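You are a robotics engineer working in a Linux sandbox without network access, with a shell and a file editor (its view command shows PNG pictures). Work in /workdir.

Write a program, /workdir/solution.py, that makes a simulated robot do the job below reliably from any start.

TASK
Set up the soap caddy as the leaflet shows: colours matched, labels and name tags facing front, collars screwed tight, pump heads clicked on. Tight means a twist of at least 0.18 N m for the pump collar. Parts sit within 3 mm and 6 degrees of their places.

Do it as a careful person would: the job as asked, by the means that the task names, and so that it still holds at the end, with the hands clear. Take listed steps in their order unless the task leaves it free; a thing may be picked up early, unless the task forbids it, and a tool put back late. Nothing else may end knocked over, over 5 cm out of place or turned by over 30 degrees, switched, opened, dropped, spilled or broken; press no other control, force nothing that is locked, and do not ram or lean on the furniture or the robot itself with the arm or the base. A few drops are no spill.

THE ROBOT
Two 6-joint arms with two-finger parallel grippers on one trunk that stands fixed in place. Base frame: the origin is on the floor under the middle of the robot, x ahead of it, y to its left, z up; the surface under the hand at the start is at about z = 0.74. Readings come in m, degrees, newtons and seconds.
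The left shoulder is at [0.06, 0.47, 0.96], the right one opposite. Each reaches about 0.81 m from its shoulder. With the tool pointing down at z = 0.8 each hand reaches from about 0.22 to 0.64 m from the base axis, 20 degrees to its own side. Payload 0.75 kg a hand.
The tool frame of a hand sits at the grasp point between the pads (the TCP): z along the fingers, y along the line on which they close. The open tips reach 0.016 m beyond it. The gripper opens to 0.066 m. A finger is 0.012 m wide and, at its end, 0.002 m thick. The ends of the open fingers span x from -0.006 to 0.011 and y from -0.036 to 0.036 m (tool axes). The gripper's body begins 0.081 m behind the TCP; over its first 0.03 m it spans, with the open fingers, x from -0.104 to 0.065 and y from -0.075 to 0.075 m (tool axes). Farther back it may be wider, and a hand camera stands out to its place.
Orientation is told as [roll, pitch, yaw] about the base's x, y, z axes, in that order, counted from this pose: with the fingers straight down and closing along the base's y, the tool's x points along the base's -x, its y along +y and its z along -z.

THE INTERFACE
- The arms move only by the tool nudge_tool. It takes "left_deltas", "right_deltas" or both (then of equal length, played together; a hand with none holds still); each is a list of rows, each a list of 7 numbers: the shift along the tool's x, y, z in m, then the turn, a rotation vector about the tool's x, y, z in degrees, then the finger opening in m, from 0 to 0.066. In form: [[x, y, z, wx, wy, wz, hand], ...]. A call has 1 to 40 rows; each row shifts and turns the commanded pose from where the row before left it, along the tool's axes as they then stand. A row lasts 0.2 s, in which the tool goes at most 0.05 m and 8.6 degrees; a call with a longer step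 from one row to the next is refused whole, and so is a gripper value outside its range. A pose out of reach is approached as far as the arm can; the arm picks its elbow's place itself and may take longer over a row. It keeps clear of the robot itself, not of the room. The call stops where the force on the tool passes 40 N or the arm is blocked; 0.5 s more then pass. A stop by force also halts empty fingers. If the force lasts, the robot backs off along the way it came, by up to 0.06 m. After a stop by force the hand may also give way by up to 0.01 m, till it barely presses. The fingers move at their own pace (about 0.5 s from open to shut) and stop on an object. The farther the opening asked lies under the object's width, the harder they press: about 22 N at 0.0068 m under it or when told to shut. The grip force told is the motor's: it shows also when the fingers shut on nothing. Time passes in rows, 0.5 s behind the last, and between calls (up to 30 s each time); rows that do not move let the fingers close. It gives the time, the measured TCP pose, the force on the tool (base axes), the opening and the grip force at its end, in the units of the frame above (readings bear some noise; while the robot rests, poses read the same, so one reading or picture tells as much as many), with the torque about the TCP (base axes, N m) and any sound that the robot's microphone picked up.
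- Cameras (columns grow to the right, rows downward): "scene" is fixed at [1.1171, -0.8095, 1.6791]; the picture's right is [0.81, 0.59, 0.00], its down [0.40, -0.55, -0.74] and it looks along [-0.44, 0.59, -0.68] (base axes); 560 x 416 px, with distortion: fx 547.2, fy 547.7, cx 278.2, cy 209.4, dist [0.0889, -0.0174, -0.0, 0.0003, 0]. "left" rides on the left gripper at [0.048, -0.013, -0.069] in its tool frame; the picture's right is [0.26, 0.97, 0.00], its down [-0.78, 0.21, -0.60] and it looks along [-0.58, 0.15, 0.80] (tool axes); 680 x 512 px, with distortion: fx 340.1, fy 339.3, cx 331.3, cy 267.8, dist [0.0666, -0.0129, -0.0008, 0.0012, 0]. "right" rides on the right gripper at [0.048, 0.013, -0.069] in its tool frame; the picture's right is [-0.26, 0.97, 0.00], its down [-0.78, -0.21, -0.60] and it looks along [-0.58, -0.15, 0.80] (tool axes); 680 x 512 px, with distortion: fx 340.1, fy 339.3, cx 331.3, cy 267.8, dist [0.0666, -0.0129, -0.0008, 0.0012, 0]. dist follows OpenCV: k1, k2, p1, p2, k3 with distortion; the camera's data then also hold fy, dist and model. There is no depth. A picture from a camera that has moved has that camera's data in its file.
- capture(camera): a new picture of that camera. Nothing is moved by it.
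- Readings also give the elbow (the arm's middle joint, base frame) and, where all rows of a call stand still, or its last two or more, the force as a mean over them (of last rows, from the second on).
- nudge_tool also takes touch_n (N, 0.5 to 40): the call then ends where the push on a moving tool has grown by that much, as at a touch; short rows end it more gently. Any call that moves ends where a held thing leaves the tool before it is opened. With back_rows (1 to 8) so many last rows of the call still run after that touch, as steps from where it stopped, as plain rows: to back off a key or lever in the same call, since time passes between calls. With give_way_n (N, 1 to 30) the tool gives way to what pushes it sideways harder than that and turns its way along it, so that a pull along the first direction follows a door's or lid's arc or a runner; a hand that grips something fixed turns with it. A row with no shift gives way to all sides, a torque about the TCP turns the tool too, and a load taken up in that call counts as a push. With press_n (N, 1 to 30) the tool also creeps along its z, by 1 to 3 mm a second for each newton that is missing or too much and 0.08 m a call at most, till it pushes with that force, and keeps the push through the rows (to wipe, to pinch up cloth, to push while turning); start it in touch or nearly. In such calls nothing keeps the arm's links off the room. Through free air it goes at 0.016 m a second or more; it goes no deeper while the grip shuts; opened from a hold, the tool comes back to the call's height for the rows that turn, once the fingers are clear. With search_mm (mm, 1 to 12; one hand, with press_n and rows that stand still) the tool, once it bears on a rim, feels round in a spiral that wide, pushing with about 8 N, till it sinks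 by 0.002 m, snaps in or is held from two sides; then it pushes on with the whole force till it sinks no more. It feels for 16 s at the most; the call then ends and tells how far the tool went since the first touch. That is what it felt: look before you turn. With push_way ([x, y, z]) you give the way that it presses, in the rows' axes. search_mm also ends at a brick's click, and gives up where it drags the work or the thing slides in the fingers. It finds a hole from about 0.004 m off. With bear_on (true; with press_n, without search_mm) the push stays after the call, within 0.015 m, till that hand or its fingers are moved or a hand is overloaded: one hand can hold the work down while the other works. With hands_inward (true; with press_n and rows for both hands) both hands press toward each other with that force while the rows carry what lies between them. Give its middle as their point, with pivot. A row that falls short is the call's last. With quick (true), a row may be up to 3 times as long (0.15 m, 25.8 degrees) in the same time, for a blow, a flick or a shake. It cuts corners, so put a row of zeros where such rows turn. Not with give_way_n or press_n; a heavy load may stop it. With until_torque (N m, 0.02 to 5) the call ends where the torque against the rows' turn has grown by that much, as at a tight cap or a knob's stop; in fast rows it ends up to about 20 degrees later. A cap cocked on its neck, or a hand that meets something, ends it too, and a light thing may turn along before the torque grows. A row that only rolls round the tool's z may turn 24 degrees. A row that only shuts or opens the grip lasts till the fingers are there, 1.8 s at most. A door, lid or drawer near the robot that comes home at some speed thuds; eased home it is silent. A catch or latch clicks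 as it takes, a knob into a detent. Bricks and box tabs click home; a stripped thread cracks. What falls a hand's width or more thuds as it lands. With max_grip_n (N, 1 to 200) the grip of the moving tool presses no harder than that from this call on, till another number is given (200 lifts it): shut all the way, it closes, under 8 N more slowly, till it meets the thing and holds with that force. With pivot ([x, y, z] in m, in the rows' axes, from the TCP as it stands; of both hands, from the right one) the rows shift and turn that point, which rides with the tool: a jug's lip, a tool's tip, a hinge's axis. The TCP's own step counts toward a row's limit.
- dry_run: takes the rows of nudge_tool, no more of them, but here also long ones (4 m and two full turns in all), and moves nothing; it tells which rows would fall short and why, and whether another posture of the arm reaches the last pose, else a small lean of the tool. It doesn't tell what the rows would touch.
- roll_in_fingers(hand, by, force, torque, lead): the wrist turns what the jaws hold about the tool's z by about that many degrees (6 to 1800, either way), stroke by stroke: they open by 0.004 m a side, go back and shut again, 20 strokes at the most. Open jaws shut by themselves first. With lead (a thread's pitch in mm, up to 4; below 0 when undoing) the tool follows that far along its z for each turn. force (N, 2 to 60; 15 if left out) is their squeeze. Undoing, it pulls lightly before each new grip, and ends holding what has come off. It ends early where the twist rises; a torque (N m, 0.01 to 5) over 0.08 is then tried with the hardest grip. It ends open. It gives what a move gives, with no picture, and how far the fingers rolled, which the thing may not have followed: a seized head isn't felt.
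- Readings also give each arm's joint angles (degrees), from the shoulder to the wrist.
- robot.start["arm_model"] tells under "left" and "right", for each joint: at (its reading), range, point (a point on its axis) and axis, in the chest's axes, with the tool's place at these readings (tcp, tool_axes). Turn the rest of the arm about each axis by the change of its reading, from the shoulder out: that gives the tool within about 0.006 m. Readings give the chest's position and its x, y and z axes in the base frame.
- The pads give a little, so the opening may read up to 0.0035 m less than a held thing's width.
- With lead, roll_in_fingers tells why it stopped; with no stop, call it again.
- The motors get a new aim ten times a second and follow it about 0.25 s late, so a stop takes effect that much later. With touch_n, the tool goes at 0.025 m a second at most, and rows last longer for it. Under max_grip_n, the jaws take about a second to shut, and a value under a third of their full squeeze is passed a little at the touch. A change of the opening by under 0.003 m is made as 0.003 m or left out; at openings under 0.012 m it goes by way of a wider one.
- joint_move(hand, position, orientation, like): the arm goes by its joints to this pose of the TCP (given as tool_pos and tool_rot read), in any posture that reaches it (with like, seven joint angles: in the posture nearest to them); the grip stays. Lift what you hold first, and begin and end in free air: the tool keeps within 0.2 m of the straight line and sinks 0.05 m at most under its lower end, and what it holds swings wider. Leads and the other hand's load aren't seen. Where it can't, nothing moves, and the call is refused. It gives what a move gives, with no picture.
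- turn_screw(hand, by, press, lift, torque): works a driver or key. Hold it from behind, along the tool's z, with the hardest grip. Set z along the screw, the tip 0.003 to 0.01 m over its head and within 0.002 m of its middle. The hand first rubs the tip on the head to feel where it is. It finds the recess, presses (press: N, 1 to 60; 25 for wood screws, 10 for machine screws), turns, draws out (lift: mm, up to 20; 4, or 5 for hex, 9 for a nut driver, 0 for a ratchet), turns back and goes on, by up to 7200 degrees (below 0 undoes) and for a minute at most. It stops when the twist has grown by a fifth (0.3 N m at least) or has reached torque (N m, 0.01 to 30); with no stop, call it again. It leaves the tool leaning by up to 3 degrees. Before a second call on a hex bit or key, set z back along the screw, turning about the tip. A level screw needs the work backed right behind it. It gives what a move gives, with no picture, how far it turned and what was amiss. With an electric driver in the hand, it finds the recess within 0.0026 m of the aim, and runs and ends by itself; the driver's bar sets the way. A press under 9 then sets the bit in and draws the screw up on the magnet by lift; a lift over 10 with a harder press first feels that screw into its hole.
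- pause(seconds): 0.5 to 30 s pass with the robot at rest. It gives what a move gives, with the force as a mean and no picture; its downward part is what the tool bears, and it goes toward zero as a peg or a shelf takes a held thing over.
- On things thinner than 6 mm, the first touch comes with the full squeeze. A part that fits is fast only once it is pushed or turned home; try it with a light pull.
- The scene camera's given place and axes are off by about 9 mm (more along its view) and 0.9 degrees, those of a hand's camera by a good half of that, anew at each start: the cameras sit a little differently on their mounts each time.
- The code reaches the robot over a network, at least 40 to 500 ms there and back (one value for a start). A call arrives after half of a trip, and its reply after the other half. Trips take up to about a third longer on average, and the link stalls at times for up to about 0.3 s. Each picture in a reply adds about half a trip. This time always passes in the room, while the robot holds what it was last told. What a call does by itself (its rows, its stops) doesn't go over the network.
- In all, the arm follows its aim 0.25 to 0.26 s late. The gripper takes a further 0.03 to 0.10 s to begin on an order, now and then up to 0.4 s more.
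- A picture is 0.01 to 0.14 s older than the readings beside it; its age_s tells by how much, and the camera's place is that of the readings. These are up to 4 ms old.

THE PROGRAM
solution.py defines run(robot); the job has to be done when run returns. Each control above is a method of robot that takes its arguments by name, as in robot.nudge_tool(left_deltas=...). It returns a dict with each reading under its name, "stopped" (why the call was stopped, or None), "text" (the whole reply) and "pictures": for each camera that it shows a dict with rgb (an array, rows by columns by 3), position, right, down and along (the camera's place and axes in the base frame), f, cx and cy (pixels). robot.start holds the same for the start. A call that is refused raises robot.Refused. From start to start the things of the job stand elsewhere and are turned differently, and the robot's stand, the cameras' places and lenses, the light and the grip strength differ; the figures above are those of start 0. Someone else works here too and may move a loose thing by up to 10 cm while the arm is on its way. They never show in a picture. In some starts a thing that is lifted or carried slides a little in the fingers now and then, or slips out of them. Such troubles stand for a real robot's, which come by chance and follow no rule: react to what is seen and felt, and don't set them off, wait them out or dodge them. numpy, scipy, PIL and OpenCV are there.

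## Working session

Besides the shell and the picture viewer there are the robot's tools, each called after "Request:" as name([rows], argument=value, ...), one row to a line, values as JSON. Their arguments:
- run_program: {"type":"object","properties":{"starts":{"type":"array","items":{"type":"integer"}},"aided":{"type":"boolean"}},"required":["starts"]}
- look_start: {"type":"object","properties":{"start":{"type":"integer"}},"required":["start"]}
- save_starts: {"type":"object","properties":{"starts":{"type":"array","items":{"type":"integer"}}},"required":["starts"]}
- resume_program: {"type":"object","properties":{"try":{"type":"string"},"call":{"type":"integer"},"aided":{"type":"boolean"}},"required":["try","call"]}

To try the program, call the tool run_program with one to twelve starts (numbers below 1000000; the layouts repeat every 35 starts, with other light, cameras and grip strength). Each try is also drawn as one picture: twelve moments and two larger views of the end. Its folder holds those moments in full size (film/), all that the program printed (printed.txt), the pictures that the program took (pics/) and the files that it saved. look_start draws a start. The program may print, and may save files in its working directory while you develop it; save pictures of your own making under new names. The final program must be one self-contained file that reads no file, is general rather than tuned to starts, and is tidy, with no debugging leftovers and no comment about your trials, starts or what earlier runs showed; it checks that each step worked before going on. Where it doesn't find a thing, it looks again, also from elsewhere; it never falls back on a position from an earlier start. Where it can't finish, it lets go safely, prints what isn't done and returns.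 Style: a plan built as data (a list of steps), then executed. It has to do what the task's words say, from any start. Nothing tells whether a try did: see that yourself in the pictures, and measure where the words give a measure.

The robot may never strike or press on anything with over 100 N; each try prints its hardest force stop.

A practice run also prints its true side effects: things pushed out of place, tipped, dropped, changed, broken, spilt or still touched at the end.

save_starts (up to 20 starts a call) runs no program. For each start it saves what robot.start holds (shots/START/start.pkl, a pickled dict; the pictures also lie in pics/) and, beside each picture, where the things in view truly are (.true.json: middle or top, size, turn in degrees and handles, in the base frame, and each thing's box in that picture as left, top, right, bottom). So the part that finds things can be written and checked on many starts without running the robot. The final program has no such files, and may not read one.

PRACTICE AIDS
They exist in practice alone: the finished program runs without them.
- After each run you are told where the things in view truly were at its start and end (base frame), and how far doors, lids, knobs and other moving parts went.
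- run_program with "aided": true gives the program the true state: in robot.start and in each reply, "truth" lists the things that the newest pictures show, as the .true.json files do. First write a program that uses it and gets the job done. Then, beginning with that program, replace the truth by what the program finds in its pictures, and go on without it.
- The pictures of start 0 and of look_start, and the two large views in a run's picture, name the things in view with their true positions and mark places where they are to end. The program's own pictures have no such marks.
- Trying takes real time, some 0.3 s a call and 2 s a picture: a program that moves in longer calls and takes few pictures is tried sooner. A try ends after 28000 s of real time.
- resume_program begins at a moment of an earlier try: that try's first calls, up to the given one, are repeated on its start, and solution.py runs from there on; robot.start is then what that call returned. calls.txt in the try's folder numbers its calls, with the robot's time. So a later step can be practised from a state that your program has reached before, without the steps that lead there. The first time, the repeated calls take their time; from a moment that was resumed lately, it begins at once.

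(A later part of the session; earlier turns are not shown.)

```bash
cd /workdir; cat dev/k_hands.py
```

```text
# ---------------------------------------------------------------------- taking things and putting them

def sliding(shift, turn):
    """The doubt, in the tool's axes, of a thing that may have slid between the pads."""
    return spread((shift, 0.1 * shift, shift), (0.3 * turn, turn, 0.3 * turn))


Fit = namedtuple("Fit", "base seat way entry enough lift sight corner lean", defaults=(None, None))
FITS = {
    "tag": Fit("caddy", (SLOT_X, 0, 20), UP, 14, 3, 28, 10, (2, 22), (3, 8)),
    "bottle": Fit("caddy", (POCKET_X, 0, 8), UP, 26, 4, 40, 25, (23, 23), (7, 7)),
    "pump": Fit("bottle", (0, 0, 7.5), UP, 111.5, 4, 125, 45),
    "collar": Fit("bottle", (0, 0, 115.7), UP, 35, 9, 25, 0),
    "clip": Fit("bottle", (0, 0, 123.8), np.array([1.0, 0, 0]), 18, 3, 40, 6),
    "head": Fit("bottle", (0, 0, 136.9), UP, 13.6, 1.5, 25, 0),
}
COLLAR_HOME, THREAD_PITCH, FIRM_TWIST = 107.8, 3.175, 0.23
SEATED_DOUBTS = {"tag": flat(0.3, 0.5), "bottle": flat(0.3, 0.5), "pump": spread((1, 1, 0.2), (0.7, 0.7, 0)),
                 "collar": spread((0.3, 0.3, 1.5), (2, 2, 0)), "clip": flat(1.5, 4),
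                 "head": spread((0.3, 0.3, 1), (0.5, 0.5, 4))}
LEAN_IN = [(-3, -4, 4, 1), (-3, -4, -2.5, 1), (3.5, -4, -4, 1), (2.5, 3.5, -4.5, 1), (1.5, 2.5, -11, 0.2)]


class Hands(Finder):
    """What the arms do with any kind of thing."""

    def sighted(self, arm, thing, is_sure=False):
        """Look at a thing; a faint match will do if there is little doubt that it is there."""
        if self.look(arm).get(thing, 0) < (0.3 if is_sure or thing.is_faint else 0.5):
            thing.missed = DOUBTFUL
            raise Trouble(f"the {thing} is not where it was")

    def grasp(self, arm, thing, hold, way):
        """Come to a thing from a way off, in the world's axes, and shut the fingers on it."""
        arm.opening = hold.opening
        self.travel(arm, arm.solve(pose(way) @ thing.frame @ hold.tool)[0], [arm.solve(thing.frame @ hold.tool)[0]])
        self.sighted(arm, thing)
        arm.line(pose(12 * unit(way)) @ thing.frame @ hold.tool)
        self.sighted(arm, thing, is_sure=True)
        arm.reach(thing.frame @ hold.tool, 1.2)
        self.look(arm)
        arm.grip(0)
        if abs(arm.width + 1 - hold.width) > 2.5:
            thing.missed = DOUBTFUL
            raise Trouble(f"the fingers did not get a proper hold of the {thing}")
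        if not arm.other.held:
            thing.last_site = Site(thing.parent, thing.local, FITS[thing.kind].lift * UP)
        thing.attach(arm.tool)
        arm.held, arm.hold = thing, hold
        self.centre_in_fingers(arm)
        arm.hold = hold._replace(tool=inverse(thing.local))

    def take(self, arm, thing, hold):
        """Grip a thing and lift it out of where it stands."""
        self.grasp(arm, thing, hold, HOVER * UP)
        start = arm.frame
        arm.free_spot = carry(raised(start, FITS[thing.kind].lift), FINGERTIP)
        arm.line(raised(start, 12), pace=6, free=False)
        arm.line(raised(start, FITS[thing.kind].lift), pace=15, free=False)
        self.see_held(arm)

    def hand_over(self, giver, hold):
        """Pass what an arm holds to the other arm."""
        thing, joints = giver.held, plan_meeting(giver, self.room(), hold)
        if joints is None:
            raise Trouble(f"the {thing} cannot be passed from hand to hand")
        self.travel(giver, joints)
        self.see_held(giver)
        thing.loosen(sliding(2, 2), giver.hold.point)
        self.grasp(giver.other, thing, hold, -APPROACH * (thing.frame @ hold.tool)[:3, 2])
        print('      passed', state(giver), state(giver.other))
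        giver.held, giver.free_spot = None, carry(giver.frame, FINGERTIP - APPROACH * UP)
        giver.grip(giver.hold.opening)
        giver.back_out()
        self.see_held(giver.other)

    def centre_in_fingers(self, arm):
        """Shut fingers have the thing midway between them, and square to their pads."""
        thing, point = arm.held, carry(arm.held.local, arm.hold.point)
        aslant = np.degrees(thing.local[1, 2])
        thing.loosen(spread((0.5, 0.5 + abs(point[1]), 0.5), (1 + abs(aslant), 1, 3)), arm.hold.point)
        rows = thing.rows_against(arm.tool, carry(thing.frame, arm.hold.point))
        self.belief.measure(np.array([rows[1], np.cross(thing.local[:3, 2], (0, 1, 0)) @ rows[3:]]),
                            -np.array([point[1], thing.local[1, 2]]), np.diag([0.2, 0.01]) ** 2)

    def see_held(self, arm, watchers=()):
        """Measure anew how a thing sits in the fingers, where it may have slid. The farther it would have
        to have slid, the better the pictures have to match."""
        thing, shots = arm.held, [self.shot(each) for each in (*watchers, arm)]
        for shot in shots:
            self.fit(shot, [other for other in self.things if other is not thing])
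        kept, fits, points = self.belief.keep(), [], np.array([(0, 0, 0), arm.hold.point])
        for start, shift, turn in ((None, 0.5, 0.7), (None, 4, 5), (None, 8, 15), (inverse(arm.hold.tool), 1.5, 2)):
            self.belief.restore(kept)
            if start is not None:
                thing.put(arm.tool, start, spread(0.4, 0.5))
            before = carry(thing.local, points)
            thing.loosen(sliding(shift, turn), arm.hold.point)
            for shot in shots:
                self.fit_together(shot, [thing], 0.0)
            outlines = [outline for outline in (shot.outline(thing) for shot in shots) if len(outline) >= 12]
            slid = max(map(size, carry(thing.local, points) - before))
            fits.append((np.mean([outline.match() for outline in outlines] or 0) - 0.01 * (shift + slid), self.belief.keep()))
        match, best = max(fits, key=lambda fit: fit[0])
        self.belief.restore(best)
        dbg_held(self, arm, shots, [round(f[0], 2) for f in fits], inhand(arm))
        if match < 0.25:
            raise Trouble(f"the {thing} cannot be made out in the fingers")

    def let_go(self, arm):
        """Take the load off, open the fingers and lift them clear."""
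        arm.relax()
        arm.held.attach(None)
        arm.held = None
        arm.grip(arm.hold.opening)
        arm.line(raised(arm.frame, HOVER), pace=10)

    def watch(self, worker, point, later):
        """Bring the other arm's camera to look at a point from across the worker's own line of sight.
        Returns the arms that watch now: that one, or none."""
        sight = point - (worker.shoulder.frame @ chain(later[0])[6] @ worker.camera.local)[:3, 3]
        joints = self.viewpoint(worker.other, point, 160, 25, [sight, sight * (1, 1, 0)], later, spare=45)
        path = None if joints is None else route(worker.other, self.room(worker.other), joints)
        if not path:
            return []
        worker.other.opening = OPEN
        worker.other.fly(path)
        return [worker.other]

    def tool_for(self, arm, base, seat, out, aside=(0, 0)):
        """The tool's pose at which the held thing is a way out of its seat, and aside of it.
        A clip tips so easily between the fingers that the hand does not follow its tipping."""
        way, held = FITS[arm.held.kind].way, arm.held.local
        if arm.held.kind == "clip":
            held = pose(carry(held, arm.hold.point), arm.hold.tool[:3, :3].T) @ pose(-arm.hold.point)
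        shift = out * way + aside[0] * np.cross((0, 1, 0), way) + (0, aside[1], 0)
        return base.frame @ seat @ pose(shift) @ inverse(held)

    def way_out(self, thing, base, seat):
        """How far a thing is from its seat, along the way by which it goes in."""
        return (inverse(base.frame @ seat) @ thing.frame)[:3, 3] @ FITS[thing.kind].way

    def line_up(self, arm, base, seat):
        """Bring the held thing just before its seat, and measure how the two stand to each other.
        Returns the arms that watch."""
        fit = FITS[arm.held.kind]
        joints = arm.solve(np.array([self.tool_for(arm, base, seat, out) for out in (fit.entry + 8, 0)]))[0]
        hover = arm.solve(raised(self.tool_for(arm, base, seat, fit.entry + 8), 20))[0]
        self.travel(arm, hover, joints)
        watchers = self.watch(arm, carry(base.frame @ seat, fit.entry * fit.way + fit.sight * UP), joints)
        self.see_held(arm, watchers)
        arm.line(self.tool_for(arm, base, seat, fit.entry + 8), pace=8)
        sights = [self.look(arm)]
        print('      own', rel(arm.held, base, seat), inhand(arm), err(self, arm.held))
        for watcher in watchers:
            arm.held.loosen(sliding(1.5, 1.5) + spread(0.3, 0.7), arm.hold.point)
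            sights.append(self.look(watcher))
            print('      obs', rel(arm.held, base, seat), inhand(arm), err(self, arm.held))
        matches = [sight[each] for sight in sights for each in (base, self.caddy) if each in sight]
        if max(matches, default=1) < 0.25 and not base.is_faint:
            base.missed = self.caddy.missed = DOUBTFUL
            raise Trouble(f"the {base} is not where it was")
        return watchers

    def lean_in(self, arm, base, seat, attempt):
        """Dip one corner of the held thing into its opening, slide it against the walls and straighten it."""
        thing, fit = arm.held, FITS[arm.held.kind]
        options = []
        for signs in itertools.product((-1, 1), repeat=2):
            corner, tools = np.r_[np.multiply(signs, fit.corner), 0], []
            for x, y, out, lean in LEAN_IN:
                axes = spin(np.radians(lean * np.array([-signs[1] * fit.lean[1], signs[0] * fit.lean[0], 0])))
                place = corner + np.r_[np.multiply(signs, (x, y)), fit.entry + out]
                tools.append(base.frame @ seat @ pose(place, axes) @ pose(-corner) @ inverse(thing.local))
            joints, costs = arm.solve(np.array(tools))
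            gap = self.room(arm, without=[base]).gaps(arm.balls(joints), enough=8.0).min()
            options.append((costs.max() - 0.5 * gap, tools))
        options.sort(key=lambda option: option[0])
        options = [tools for cost, tools in options if cost <= options[0][0] + 1.5]
        first, *others = options[attempt % len(options)]
        arm.line(first, pace=6)
        arm.glide(*others)
        print('      lean', rel(thing, base, seat))
        if self.way_out(thing, base, seat) > fit.entry - 5:
            self.jiggle(arm, others[-1])

    def jiggle(self, arm, tool):
        """Free a thing that has stuck on its way in: bear on it, turning it to and fro as it circles a little."""
        middle = (tool @ arm.held.local)[:3, 3]
        arm.glide(*[pose(middle) @ upright(np.cos(turn), np.sin(turn), 0, 2.5 * np.sin(turn)) @ pose(-middle) @ tool
                    for turn in np.radians(range(90, 721, 90))], tool, pace=3.0)
        self.caddy.loosen(flat(0.7, 0.7))
        print('      jiggled', mm(arm.miss(tool, arm.held.local[:3, 3])))

    def push_home(self, arm, base, seat):
        """Lower the held thing into its seat, and press lightly. Stop if it stands on something on the way."""
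        thing = arm.held
        for out in np.arange(0, self.way_out(thing, base, seat) - 8, 24)[::-1]:
            arm.line(self.tool_for(arm, base, seat, out), pace=6, free=False)
            if self.way_out(thing, base, seat) > out + 10:
                return
        arm.press(self.tool_for(arm, base, seat, 0), -2.5 * UP, thing.local[:3, 3])
        if self.way_out(thing, base, seat) > 2.5:
            self.jiggle(arm, self.tool_for(arm, base, seat, -1))

    def slide_on(self, arm, base, seat):
        """Slide the held clip round the stem, but not so far that the bottle leans. Stop if a prong catches."""
        point = arm.held.local[:3, 3]
        mouth, midway, home = [raised(self.tool_for(arm, base, seat, out), 1.5) for out in (15, 7, 0.6)]
        arm.reach(mouth, 0.9, point)
        print('      mouth', rel(arm.held, base, seat))
        arm.line(midway, pace=3)
        print('      midway', rel(arm.held, base, seat))
        if size(arm.miss(midway, point)[:2]) < 3:
            arm.reach(home, 0.9, point)
        print('      slid', rel(arm.held, base, seat), state(arm))

    def press_on(self, arm, base, seat):
        """Lower the held head onto the spigot and click it on."""
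        head, entry = arm.held, FITS["head"].entry
        arm.reach(self.tool_for(arm, base, seat, entry + 3), 1.0, head.local[:3, 3])
        print('      reach', rel(head, base, seat))
        arm.line(self.tool_for(arm, base, seat, entry - 4), pace=4, free=False)
        print('      down', rel(head, base, seat))
        self.click(arm, base, seat)

    def click(self, arm, base, seat):
        """Press the held head down, harder and harder till it snaps. Stop if it has missed the spigot."""
        head, aside = arm.held, np.zeros(2)
        for force in range(3, 22, 3):
            out = self.way_out(head, base, seat)
            if force > 9 and out > FITS["head"].entry - 2.5:
                break
            aside -= (inverse(base.frame) @ head.frame)[:2, 3]
            arm.press(self.tool_for(arm, base, seat, max(out - 3, 0), aside), -force * UP, head.local[:3, 3])
            print('      press', force, rel(head, base, seat), state(arm), yaws(self, arm.other))
            if "snap" in arm.reply["text"]:
                break
        if "snap" not in arm.reply["text"]:
            arm.grip(0)
        head.is_fast = "snap" in arm.reply["text"]

    def insert(self, arm, base, seat):
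        """Put the held thing into its seat, and see that it is there."""
        thing, fit = arm.held, FITS[arm.held.kind]
        way = (base.frame @ seat)[:3, :3] @ fit.way
        for attempt in range(4):
            watchers = self.line_up(arm, base, seat)
            if fit.corner:
                self.lean_in(arm, base, seat, attempt)
            if not fit.corner or self.way_out(thing, base, seat) < fit.entry - 5:
                {"clip": self.slide_on, "head": self.press_on}.get(thing.kind, self.push_home)(arm, base, seat)
                if thing.is_fast:
                    return
                self.see_held(arm, watchers)
                print('      home', rel(thing, base, seat), state(arm), err(self, thing))
                if self.way_out(thing, base, seat) < fit.enough:
                    return
            arm.line(pose((fit.entry + 10 - self.way_out(thing, base, seat)) * way) @ arm.frame, pace=6, free=False)
        raise Trouble(f"the {thing} does not go into its place")

    def leave_in(self, arm, base, seat):
        """Let go of the held thing in its seat, and see how it sits."""
        thing = arm.held
        self.let_go(arm)
        self.caddy.loosen(flat(0.3, 0.2))
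        thing.put(base, seat, SEATED_DOUBTS[thing.kind])
        self.sighted(arm, thing, is_sure=True)
        print('   seated', rel(thing, base, seat), err(self, thing), self.robot.calls, yaws(self, arm))

    def regrip(self, thing, site):
        """Take hold of a thing that is at a site, more or less. Returns the arm."""
        arm, hold, *_ = easiest(self.arms.values(), self.room(without=[thing]), thing.kind, site._replace(way=UP))
        if arm is None:
            raise Trouble(f"the {thing} does not sit as it should, and is out of reach")
        print('== regrip', thing, rel(thing, site.base, site.seat))
        self.grasp(arm, thing, hold, HOVER * UP)
        return arm

    def straighten(self, thing, site):
        """Bring a thing that sits askew to its place, without lifting it."""
        arm, is_clip = self.regrip(thing, site), thing.kind == "clip"
        arm.reach(raised(self.tool_for(arm, site.base, site.seat, 0.6 * is_clip), is_clip), 0.9, thing.local[:3, 3])
        self.leave_in(arm, site.base, site.seat)

    def press_again(self, head, site):
        """Press a head that was not heard to snap. If it still is not, it has to be seen to be home."""
        arm = self.regrip(head, site)
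        self.click(arm, site.base, site.seat)
        self.see_held(arm)
        if not head.is_fast and self.way_out(head, site.base, site.seat) > FITS["head"].enough:
            raise Trouble("the head does not click on")
        head.is_fast = True
        self.leave_in(arm, site.base, site.seat)

    def set_down(self, arm, site):
        """Stand the held thing on an open surface."""
        thing = arm.held
        self.travel(arm, arm.solve(site.frame @ pose(site.way) @ inverse(thing.local))[0])
        self.see_held(arm)
        arm.line(raised(site.frame, 6) @ inverse(thing.local), pace=6)
        arm.glide(raised(site.frame, -2.5) @ inverse(thing.local))
        place = upright(*thing.frame[:2, 3], site.frame[2, 3], yaw_of(thing.frame))
        self.let_go(arm)
        thing.put(None, place, flat(1.5, 2))
        self.sighted(arm, thing)

    def tighten(self, collar):
        """Screw a collar down stroke by stroke. Near its end the turn goes in small steps, till the twist is firm."""
        bottle = collar.parent
        arm, stroke = plan_stroke(self.arms.values(), self.room(without=[collar]), carry(bottle.frame, COLLAR_HOME * UP))
        if arm is None:
            raise Trouble("no arm can turn the collar")
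        print('   stroke', arm.side, len(stroke), 180 - tilt_of(stroke[0]))
        sinking = THREAD_PITCH * STROKE_STEP / 360

        def path(lower=0.0):
            return list(arm.solve(np.array([pose(collar.frame[:3, 3] - lower * (0.5 + k * sinking) * UP) @ tool
                                            for k, tool in enumerate(stroke)]))[0])

        arm.opening = STROKE_OPENING
        self.travel(arm, arm.solve(pose(collar.frame[:3, 3] + HOVER * UP) @ stroke[0])[0], later=path())
        self.sighted(arm, collar)
        arm.line(pose(collar.frame[:3, 3]) @ stroke[0], pace=8)
        idle, steps_left, is_tight = [], (collar.local[2, 3] - COLLAR_HOME) / sinking, False
        while not is_tight and steps_left > -60:
            self.sighted(arm, collar)
            turn, done = path(lower=1.0), 0
            arm.grip(0)
            while abs(arm.width + 1 - HOLDS["collar"][0].width) < 2.5 and done < len(turn) - 1 and not is_tight:
                count = int(np.clip(steps_left - 7, 1, len(turn) - 1 - done))
                arm.follow(turn[done + 1:done + count + 1], free=False, start=turn[done])
                done, steps_left = done + count, steps_left - count
                is_tight = arm.twist() > FIRM_TWIST + np.clip(np.median(idle or [0.1]), 0.02, 0.1)
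                idle.append(arm.twist())
            arm.relax()
            arm.grip(STROKE_OPENING)
            collar.local[2, 3] = COLLAR_HOME + max(steps_left, 0) * sinking
            if not done:
                break
            if not is_tight:
                arm.follow(path()[done::-1])
        arm.line(raised(arm.frame, HOVER), pace=10)
        collar.loosen(spread((0.1, 0.1, 2), 0))
        self.sighted(arm, collar)
        print('   tightened', is_tight, round(steps_left), np.array(idle), rel(collar, bottle), err(self, collar))
        if not is_tight or collar.local[2, 3] > COLLAR_HOME + 3:
            raise Trouble("the collar is not tight")
        collar.is_fast = True

    def drag(self, target):
        """Give the caddy one pull toward a pose, with shut fingers in a pocket."""
        caddy = self.caddy
        leg, slack, pull, end = plan_pull(self.arms.values(), self.room(without=[caddy]), caddy, target)
        arm, tool = leg.arm, leg.site.seat @ leg.hold.tool
        arm.opening = 0.0
        self.travel(arm, arm.solve(raised(caddy.frame @ tool, HOVER))[0])
        self.sighted(arm, caddy)
        arm.line(caddy.frame @ tool, pace=10)
        arm.free_spot, caddy.missed = None, DOUBTFUL
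        arm.line(caddy.frame @ pose(slack) @ tool, pace=6, free=False)
        arm.shove(caddy.frame @ pose(slack + pull) @ tool, FINGERTIP)
        arm.relax()
        back = pose(-0.6 * caddy.frame[:3, :3] @ slack) @ arm.frame
        arm.line(back, raised(back, HOVER), pace=10)
        caddy.put(None, end, flat(4 + 0.1 * size(pull), 2 + 0.06 * size(pull)))
        print('   drag', desc(leg, caddy), leg.hold.point, slack, pull, 'predicted', mm(step_between(target, caddy.frame)))
        self.locate(caddy)
```

```bash
cd /workdir; cat dev/m_job.py dev/w_run.py dev/h_cell.py
```

```text
# ---------------------------------------------------------------------- the job

ROUND_PARTS = ("pump", "collar")
CADDY_SPOTS = [upright(x, y, 0) for x, ys in ((-43, (-37, -18, 0, 18, 37)), (-15, (-30, 0, 30)), (15, (0,))) for y in ys]
UNDOABLE, ALLOWED_SHIFT, ALLOWED_TURN = 100.0, 2.0, 3.5


class Job(Hands):
    """Where each part belongs, and getting it there."""

    def places(self, kind, colour, any_way_round=False):
        """The sites at which a part of a kind is in its place at the station of a colour."""
        fit = FITS[kind]
        base, = self.all(fit.base, None if fit.base == "caddy" else colour)
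        station = pose((0, PITCH * (COLOURS.index(colour) - 1) * (base is self.caddy), 0))
        return [Site(base, station @ upright(*fit.seat, yaw), (fit.entry + 12) * fit.way)
                for yaw in (range(0, 360, 30) if kind in ROUND_PARTS or any_way_round else [0])]

    def occupant(self, kind, colour):
        place = self.places(kind, colour)[0]
        return next((thing for thing in self.all(kind) if thing.parent is place.base and not thing.lost
                     and size(thing.local[:3, 3] - place.seat[:3, 3]) < 16), None)

    def part_for(self, kind, colour):
        """The part for a station: the one of its colour, or one that is there, in a hand or still loose."""
        held = [arm.held for arm in self.arms.values() if arm.held and arm.held.kind == kind]
        loose = sorted((thing for thing in self.all(kind) if thing.parent is None), key=lambda thing: thing.frame[1, 3])
        return next(filter(None, [*self.all(kind, colour), self.occupant(kind, colour), *held, *loose]))

    def rests(self, thing, room):
        """Where a thing can be put down on its way: in the empty places of its kind, or on free ground."""
        sites = [site for colour in COLOURS if thing.kind in ("tag", "bottle", "pump", "clip") and colour != thing.colour
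                 and not self.occupant(thing.kind, colour) for site in self.places(thing.kind, colour, thing.kind == "clip")]
        return sites + ([] if thing.kind in ("tag", "pump") else self.free_ground(thing, room))

    def free_ground(self, thing, room):
        return free_spots(room, thing.kind, spots(range(-80, 181, 35), range(-385, 386, 35)))

    def next_leg(self, thing, goals):
        """How best to go on bringing a thing to a goal, from where it stands or is held. A tag may go from hand to hand."""
        arms, room, holder = self.arms.values(), self.room(without=[thing]), self.holder_of(thing)
        if holder:
            fetch = [(holder, [holder.hold._replace(tool=inverse(thing.local))], np.zeros(1))]
        else:
            fetch = choices_at(arms, room, thing.kind, Site(thing.parent, thing.local, FITS[thing.kind].lift * UP))
        leg = plan_carry(arms, room, thing.kind, fetch, goals, functools.cache(lambda: self.rests(thing, room)))
        if thing.kind != "tag":
            return leg
        first = cheapest(Leg(arm, holds[costs.argmin()], None, costs.min()) for arm, holds, costs in fetch)
        return cheapest([leg, plan_passes(first, easiest(arms, room, "tag", goals[0]))])

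    def deposit(self, arm, site):
        """Leave the held thing at a site."""
        thing = arm.held
        thing.next_site = site
        if site.base is None:
            return self.set_down(arm, site)
        self.insert(arm, site.base, site.seat)
        height = max(self.way_out(thing, site.base, site.seat), 0) if thing.kind == "collar" else 0
        self.leave_in(arm, site.base, raised(site.seat, height))

    def bring(self, thing, goals):
        """Bring a thing to one of the goals, by way of rests or of the other hand if need be."""
        for _ in range(5):
            leg = self.next_leg(thing, goals)
            if leg.arm is None:
                break
            arm = leg.arm
            print('==', thing, desc(leg, thing), leg.site.frame[:3, 3], 'passes', len(leg.passes))
            if arm.held is not thing:
                self.take(arm, thing, leg.hold)
            for hold in leg.passes:
                self.hand_over(arm, hold)
                arm = arm.other
            self.deposit(arm, leg.site)
            if any(leg.site is goal for goal in goals):
                return
        raise Trouble(f"the {thing} cannot be brought to its place")

    def rehearse(self, carries, spot, later):
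        """What it would cost to do carries with the caddy at a spot; what can wait counts for a tenth."""
        kept, total = self.belief.keep(), 0.0
        self.caddy.local = spot
        for carry_now, weight in [*zip(carries, itertools.repeat(1.0)), *zip(later, itertools.repeat(0.1))]:
            thing, goals = self.part_for(*carry_now), self.places(*carry_now)
            total += weight * min(self.next_leg(thing, goals).cost, UNDOABLE)
            thing.put(goals[0].base, goals[0].seat, spread(0, 0))
        self.belief.restore(kept)
        return total

    def find_parts(self):
        """Find every part; the tags' holders are under the tags."""
        for arm in self.arms.values():
            arm.relax()
        self.find_lost()
        for holder, tag in zip(self.all("holder"), self.all("tag")):
            holder.local, holder.lost = tag.frame.copy(), False

    def clear_way(self, colour):
        """If a bottle keeps the hands from a tag, stand that bottle behind the tray."""
        tag, = self.all("tag", colour)
        bottle = min(self.all("bottle"), key=lambda bottle: size((bottle.frame - tag.frame)[:2, 3]))
        source = Site(None, tag.frame, FITS["tag"].lift * UP)
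        hindered, free = [easiest(self.arms.values(), self.room(without=gone), "tag", source).cost
                          for gone in ([tag], [tag, bottle])]
        if hindered > free + 0.7 or self.holder_of(bottle):
            sites = free_spots(self.room(without=[bottle]), "bottle", spots([-170], range(-400, -279, 30)))
            self.bring(bottle, [site for site in sites if site.frame[0, 0] > 0.99])

    def arrange_caddy(self, carries, later=()):
        """Draw the caddy to where the arms can best do the carries, unless it stands well enough."""
        costs = [self.rehearse(carries, spot, later) for spot in CADDY_SPOTS]
        target = CADDY_SPOTS[np.argmin(costs)]
        print('   spots', np.array(costs))
        for _ in range(7):
            miss, cost = step_between(self.caddy.frame, target), self.rehearse(carries, self.caddy.frame, later)
            print('   caddy miss', mm(miss), round(cost, 1))
            if size(miss[:2]) + 100 * abs(miss[5]) < 4 or (abs(np.degrees(miss[5])) < 3 and cost < 1.15 * min(costs) + 2):
                return
            self.drag(target)
        raise Trouble("the caddy does not come to where it is needed")

    def put(self, kind, colour):
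        """Put a part in its place at the station of a colour."""
        thing, goals = self.part_for(kind, colour), self.places(kind, colour)
        if thing is self.occupant(kind, colour):
            return
        if kind == "tag" and not thing.parent and self.next_leg(thing, goals).arm is None:
            self.arrange_caddy([(kind, colour)])
        self.bring(thing, goals)

    def fasten(self, kind, colour):
        """Screw a collar tight or click a head on, unless that is done."""
        self.put(kind, colour)
        thing = self.occupant(kind, colour)
        if not thing.is_fast:
            self.tighten(thing) if kind == "collar" else self.press_again(thing, self.places(kind, colour)[0])

    def check(self, kind, colour):
        """Look afresh at a part that sits loosely: put it back if it has gone, and straighten it if it has shifted."""
        self.fasten(kind, colour) if kind == "head" else self.put(kind, colour)
        thing, place = self.occupant(kind, colour), self.places(kind, colour)[0]
        thing.loosen(SEATED_DOUBTS[kind])
        self.locate(thing)
        miss = step_between(place.frame, thing.frame)
        print('   check', thing, mm(miss), err(self, thing), yaws(self, None))
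        if size(miss[:3]) > ALLOWED_SHIFT or abs(np.degrees(miss[5])) > ALLOWED_TURN:
            if thing is self.occupant(kind, colour):
                self.straighten(thing, place)
            raise Trouble(f"the {thing} does not sit as it should")

    def note_drop(self, thing):
        """A thing has slipped out: it is likely to be where it came from or was going, or else straight below."""
        x, y = thing.frame[:2, 3]
        sites = [site for site in (thing.last_site, thing.next_site) if site and size(site.frame[:2, 3] - (x, y)) < 15]
        base, seat, _ = sites[0] if sites else (None, upright(x, y, ground(x, y), yaw_of(thing.frame)), None)
        thing.put(base, seat, spread(3, (1, 1, 5)))
        thing.missed = DOUBTFUL

    def recover(self):
        """After trouble: note what has dropped, open empty fingers and draw the hands back."""
        for arm in self.arms.values():
            if arm.held and arm.width < 0.4 * arm.hold.width:
                self.note_drop(arm.held)
                arm.held = None
            if arm.held:
                arm.held.put(arm.tool, inverse(arm.hold.tool), sliding(3, 3) + spread(0.3, 1))
            arm.relax()
            if not arm.held and not arm.opening and arm.width > 1:
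                arm.grip(min(arm.width + 16, OPEN))
            arm.back_out()

    def attempt(self, step):
        """Do a step, with further tries after trouble. Returns None, or what went wrong in the end."""
        trouble = None
        for thing in self.things:
            thing.is_faint = False
        for _ in range(5):
            try:
                if trouble:
                    self.recover()
                if step.action not in (Job.find_parts, Job.withdraw):
                    self.review()
                return step.action(self, *step.arguments)
            except (Trouble, self.robot.Refused) as error:
                trouble = str(error)
                print('TROUBLE', step.text, ':', trouble, self.robot.calls)
            except NotFound as error:
                return str(error)
            except (ArithmeticError, LookupError, TypeError, ValueError, AttributeError) as error:
                trouble = repr(error)
                print('TROUBLE CRASH', step.text, traceback.format_exc())
        return trouble

    def withdraw(self):
        """Put what is still held back where it was taken, or else on free ground; then take the hands away."""
        self.recover()
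        for arm in self.arms.values():
            if arm.held:
                thing, room = arm.held, self.room(without=self.missing)
                choice = [(arm, [arm.hold._replace(tool=inverse(thing.local))], 0)]
                back, *others = best_legs(choice, room, [thing.last_site, *self.free_ground(thing, room)])
                self.set_down(arm, (back if back.arm else cheapest(others)).site)
        for arm in self.arms.values():
            self.park(arm)

    def work(self, plan):
        """Go through the steps. After one that fails the hands let go, and stop if the rest depends on it."""
        for number, step in enumerate(plan):
            trouble = self.attempt(step)
            if trouble:
                say(f"Could not {step.text}: {trouble}.")
                if self.attempt(PLAN[-1]) or step.action in (Job.find_parts, Job.put, Job.fasten):
                    say("Not done:", "; ".join(later.text for later in plan[number:]))
                    return


Step = namedtuple("Step", "text action arguments")
CARRIES = {kind: [(kind, colour) for colour in COLOURS[::way]]
           for kind, way in (("tag", -1), ("bottle", -1), ("pump", 1), ("collar", 1), ("clip", -1), ("head", 1))}
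AFTER_TAGS = [each for kind in CARRIES if kind != "tag" for each in CARRIES[kind]]


def steps_for(kind, *actions):
    """For each station in turn, a step for each of the texts, actions and kinds of parts."""
    return [Step(text.format(colour), action, (*(other or [kind]), colour))
            for _, colour in CARRIES[kind] for text, action, *other in actions]


PLAN = [
    Step("find the parts", Job.find_parts, ()),
    *[Step(f"clear the way to the {colour} tag", Job.clear_way, (colour,)) for colour in COLOURS],
    Step("draw the caddy within reach for the tags", Job.arrange_caddy, (CARRIES["tag"], AFTER_TAGS)),
    *steps_for("tag", ("put the {} name tag into its slot", Job.put)),
    Step("draw the caddy within reach for the rest", Job.arrange_caddy, (AFTER_TAGS,)),
    *steps_for("bottle", ("stand the {} bottle in its pocket", Job.put)),
    *steps_for("pump", ("put a pump into the {} bottle", Job.put)),
    *steps_for("collar", ("put a collar on the {} bottle", Job.put), ("screw the {} bottle's collar tight", Job.fasten)),
    *steps_for("clip", ("slide the {} lock clip on", Job.put)),
    *steps_for("head", ("see that the {} lock clip sits right", Job.check, "clip"),
               ("click a head onto the {} bottle", Job.fasten)),
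    *steps_for("head", ("see that the {} bottle's head faces front", Job.check)),
    Step("take the hands away", Job.withdraw, ()),
]


def run(robot):
    kit = find_kit(robot.start["pictures"]["scene"])
    for camera in ("scene", "left", "right"):
        if kit is None:
            kit = find_kit(robot.capture(camera=camera)["pictures"][camera])
    if kit is None:
        say("Nothing is done: the trays with the parts were not found.")
    else:
        Job(robot, kit).work(PLAN)


# ---------------------------------------------------------------------- the table and what is on it

PARKED = joints_for(pose((330, 0, 110), TOOL_DOWN))[0]


class Thing(Body):
    """A part of the kit. It is lost while its place is not known, and missed by pictures that should show it."""

    def __init__(self, belief, kind, local, doubt, colour=None):
        super().__init__(belief, None, local, doubt, SHAPES[kind], TONES.get(colour or kind))
        self.kind, self.colour, self.missed = kind, colour, 0
        self.lost = self.is_fast = self.is_faint = False
        self.last_site = self.next_site = None

    def __str__(self):
        return f"{self.colour} {self.kind}" if self.colour else self.kind


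def flat(shift, turn):
    """The doubt of something that stands on a level surface."""
    return spread((shift, shift, 0.05), (0.05, 0.05, turn))


def ground(x, y):
    """The height of the surface at a spot."""
    return TRAY_FLOOR * (np.abs(TRAYS - (x, y)) < TRAY_HALF).all(1).any()


def spots(xs, ys):
    return [upright(x, y, ground(x, y)) for x in xs for y in ys]


class Cell:
    """The robot, the kit, and looking at the kit."""

    def __init__(self, robot, kit):
        """kit: the pose of the world's frame in the robot's base frame, roughly."""
        self.robot, self.belief = robot, Belief()
        self.stand = Body(self.belief, None, inverse(kit), spread(0, 0))
        self.stand.loosen(spread((14, 14, 3), (0.2, 0.2, 0.9)), kit[:3, 3])
        self.arms = {side: Arm(robot, self.belief, self.stand, side) for side in SIGN}
        for side, arm in self.arms.items():
            arm.other = self.arms["left" if side == "right" else "right"]
        self.things = [Thing(self.belief, kind, frame, spread(*doubt)) for kind, frame, doubt in FIXTURES]
        for kind, colour in LOOSE_PARTS:
            self.things.append(Thing(self.belief, kind, np.eye(4), spread(0, 0), colour))
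            self.things[-1].lost = True
        self.caddy, = self.all("caddy")

    def all(self, kind, colour=None):
        return [thing for thing in self.things if thing.kind == kind and colour in (None, thing.colour)]

    def holder_of(self, thing):
        return next((arm for arm in self.arms.values() if arm.held is thing), None)

    def shot(self, arm):
        view = View(self.robot.capture(camera=arm.side)["pictures"][arm.side])
        return Shot(view, arm.camera, [(arm.tool, 1.0), (arm.other.tool, 2.0), (arm.other.palm, 4.0)], self.things)

    def fit(self, shot, things):
        """Fit things to a picture, first those whose places are well known, then the others one by one.
        Returns how well each that should show there matches; a bottle is also borne out by what sits on it."""
        doubts = {thing: thing.doubt_against(thing.parent) for thing in things
                  if thing.kind != "holder" and not thing.lost and shot.may_show(thing) and len(shot.outline(thing)) >= 12}
        known = [thing for thing in doubts if doubts[thing] < 1.3]
        matches = self.fit_together(shot, known, 0.6 if known and known[0].doubt_against(shot.camera) > 6 else 0.45)
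        for thing in sorted(doubts, key=doubts.get):
            if thing not in matches and (doubts[thing] < 3 or shot.share_shown(thing) > 0.55):
                matches.update(self.fit_together(shot, [thing], 0.45 if doubts[thing] < 3 else 0.65))
        for thing, match in list(matches.items()):
            if thing.parent in matches and thing.parent is not self.caddy:
                matches[thing.parent] = max(matches[thing.parent], match)
        for thing, match in matches.items():
            if match > 0.5:
                thing.missed = 0
            elif match < 0.3 and (thing.kind, thing.colour) in LOOSE_PARTS and shot.share_shown(thing) > 0.6:
                thing.missed += 1
        return matches

    def fit_together(self, shot, things, least):
        kept, matches = self.belief.keep(), {}
        while things:
            matches.update(settle(self.belief, shot, things))
            worst = min(matches[thing] for thing in things)
            if worst > least:
                break
            self.belief.restore(kept)
            things = [thing for thing in things if matches[thing] > min(least, worst + 0.15)]
        return matches

    def look(self, arm, things=None):
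        self.last_shot = self.shot(arm)
        return self.fit(self.last_shot, self.things if things is None else things)

    def room(self, arm=None, without=(), later=()):
        """What is in an arm's way: the things, and the other arm where it is and will later be."""
        things = [thing for thing in self.things if thing not in without
                  and not any(thing.rides_on(each.tool) for each in self.arms.values())]
        if arm is None:
            return Room(things)
        balls = arm.other.balls(np.array([arm.other.joints, *later])).reshape(-1, 4)
        tips = np.r_[carry(arm.other.frame, FINGERTIP), 25]
        return Room(things, np.vstack([balls[balls[:, 3] > 7], tips]) + [0, 0, 0, 8])

    def travel(self, arm, joints, later=()):
        """Take an arm to joint angles by a clear route. The other arm makes way if it stands in that
        route, or where the arm will be later."""
        room = self.room(arm)
        is_free = Room([], room.balls).gaps(arm.balls(np.array([joints, *later]))).min() > 10
        path = route(arm, room, joints) if is_free or arm.other.held else None
        if path is None and not arm.other.held:
            self.park(arm.other)
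            path = route(arm, self.room(arm), joints)
        if path is None:
            raise Trouble(f"no clear route for the {arm.side} arm")
        arm.fly(path)

    def park(self, arm):
        path = route(arm, self.room(arm), PARKED)
        if path is None:
            raise Trouble(f"the {arm.side} arm cannot get out of the way")
        arm.fly(path)

    def viewpoint(self, arm, point, distance, rise, across=(), later=(), spare=15.0):
        """Joint angles from which an arm's camera sees a point, as near as may be to a distance and an
        angle of rise, and square to the lines in across; None if there are none. spare: how near the
        point the line of sight may pass through things."""
        grid = np.array(list(itertools.product(distance * np.array([0.8, 1, 1.25, 1.6]), range(10, 90, 11),
                                               range(0, 360, 20), range(0, 360, 45))))
        far, up, around, roll = grid.T
        axes = Rotation.from_euler("ZYZ", np.c_[around, -90 - up, roll], degrees=True).as_matrix() @ about("x", -8)
        back = np.c_[np.cos(np.radians(around)), np.sin(np.radians(around)), np.tan(np.radians(up))]
        cameras = np.tile(np.eye(4), (len(grid), 1, 1))
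        cameras[:, :3, :3], cameras[:, :3, 3] = axes, point + far[:, None] * unit(back)
        joints, costs = arm.solve(cameras @ inverse(arm.camera.local))
        costs += 6 * np.log(far / distance) ** 2 + ((up - rise) / 20) ** 2 + 0.15 * ((joints - arm.joints) ** 2).sum(1)
        costs += 5 * sum((unit(back) @ unit(line)) ** 2 for line in across)
        order = np.argsort(costs)[:np.isfinite(costs).sum()]
        room, screens = self.room(arm, later=later), self.room(arm, [thing for thing in self.things if thing.lost], later)
        for batch in np.array_split(order, len(order) // 60 + 1) if len(order) else ():
            sight = point + np.linspace(spare, far[batch] - 20, 20).T[..., None] * unit(back[batch])[:, None]
            clear = (room.gaps(arm.balls(joints[batch]), 100.0) > arm.berth + 1) & \
                (screens.gaps(np.concatenate([sight, np.zeros(sight.shape[:2] + (1,))], -1)) > 0)
            if clear.any():
                return joints[batch[clear.argmax()]]
        return None
```

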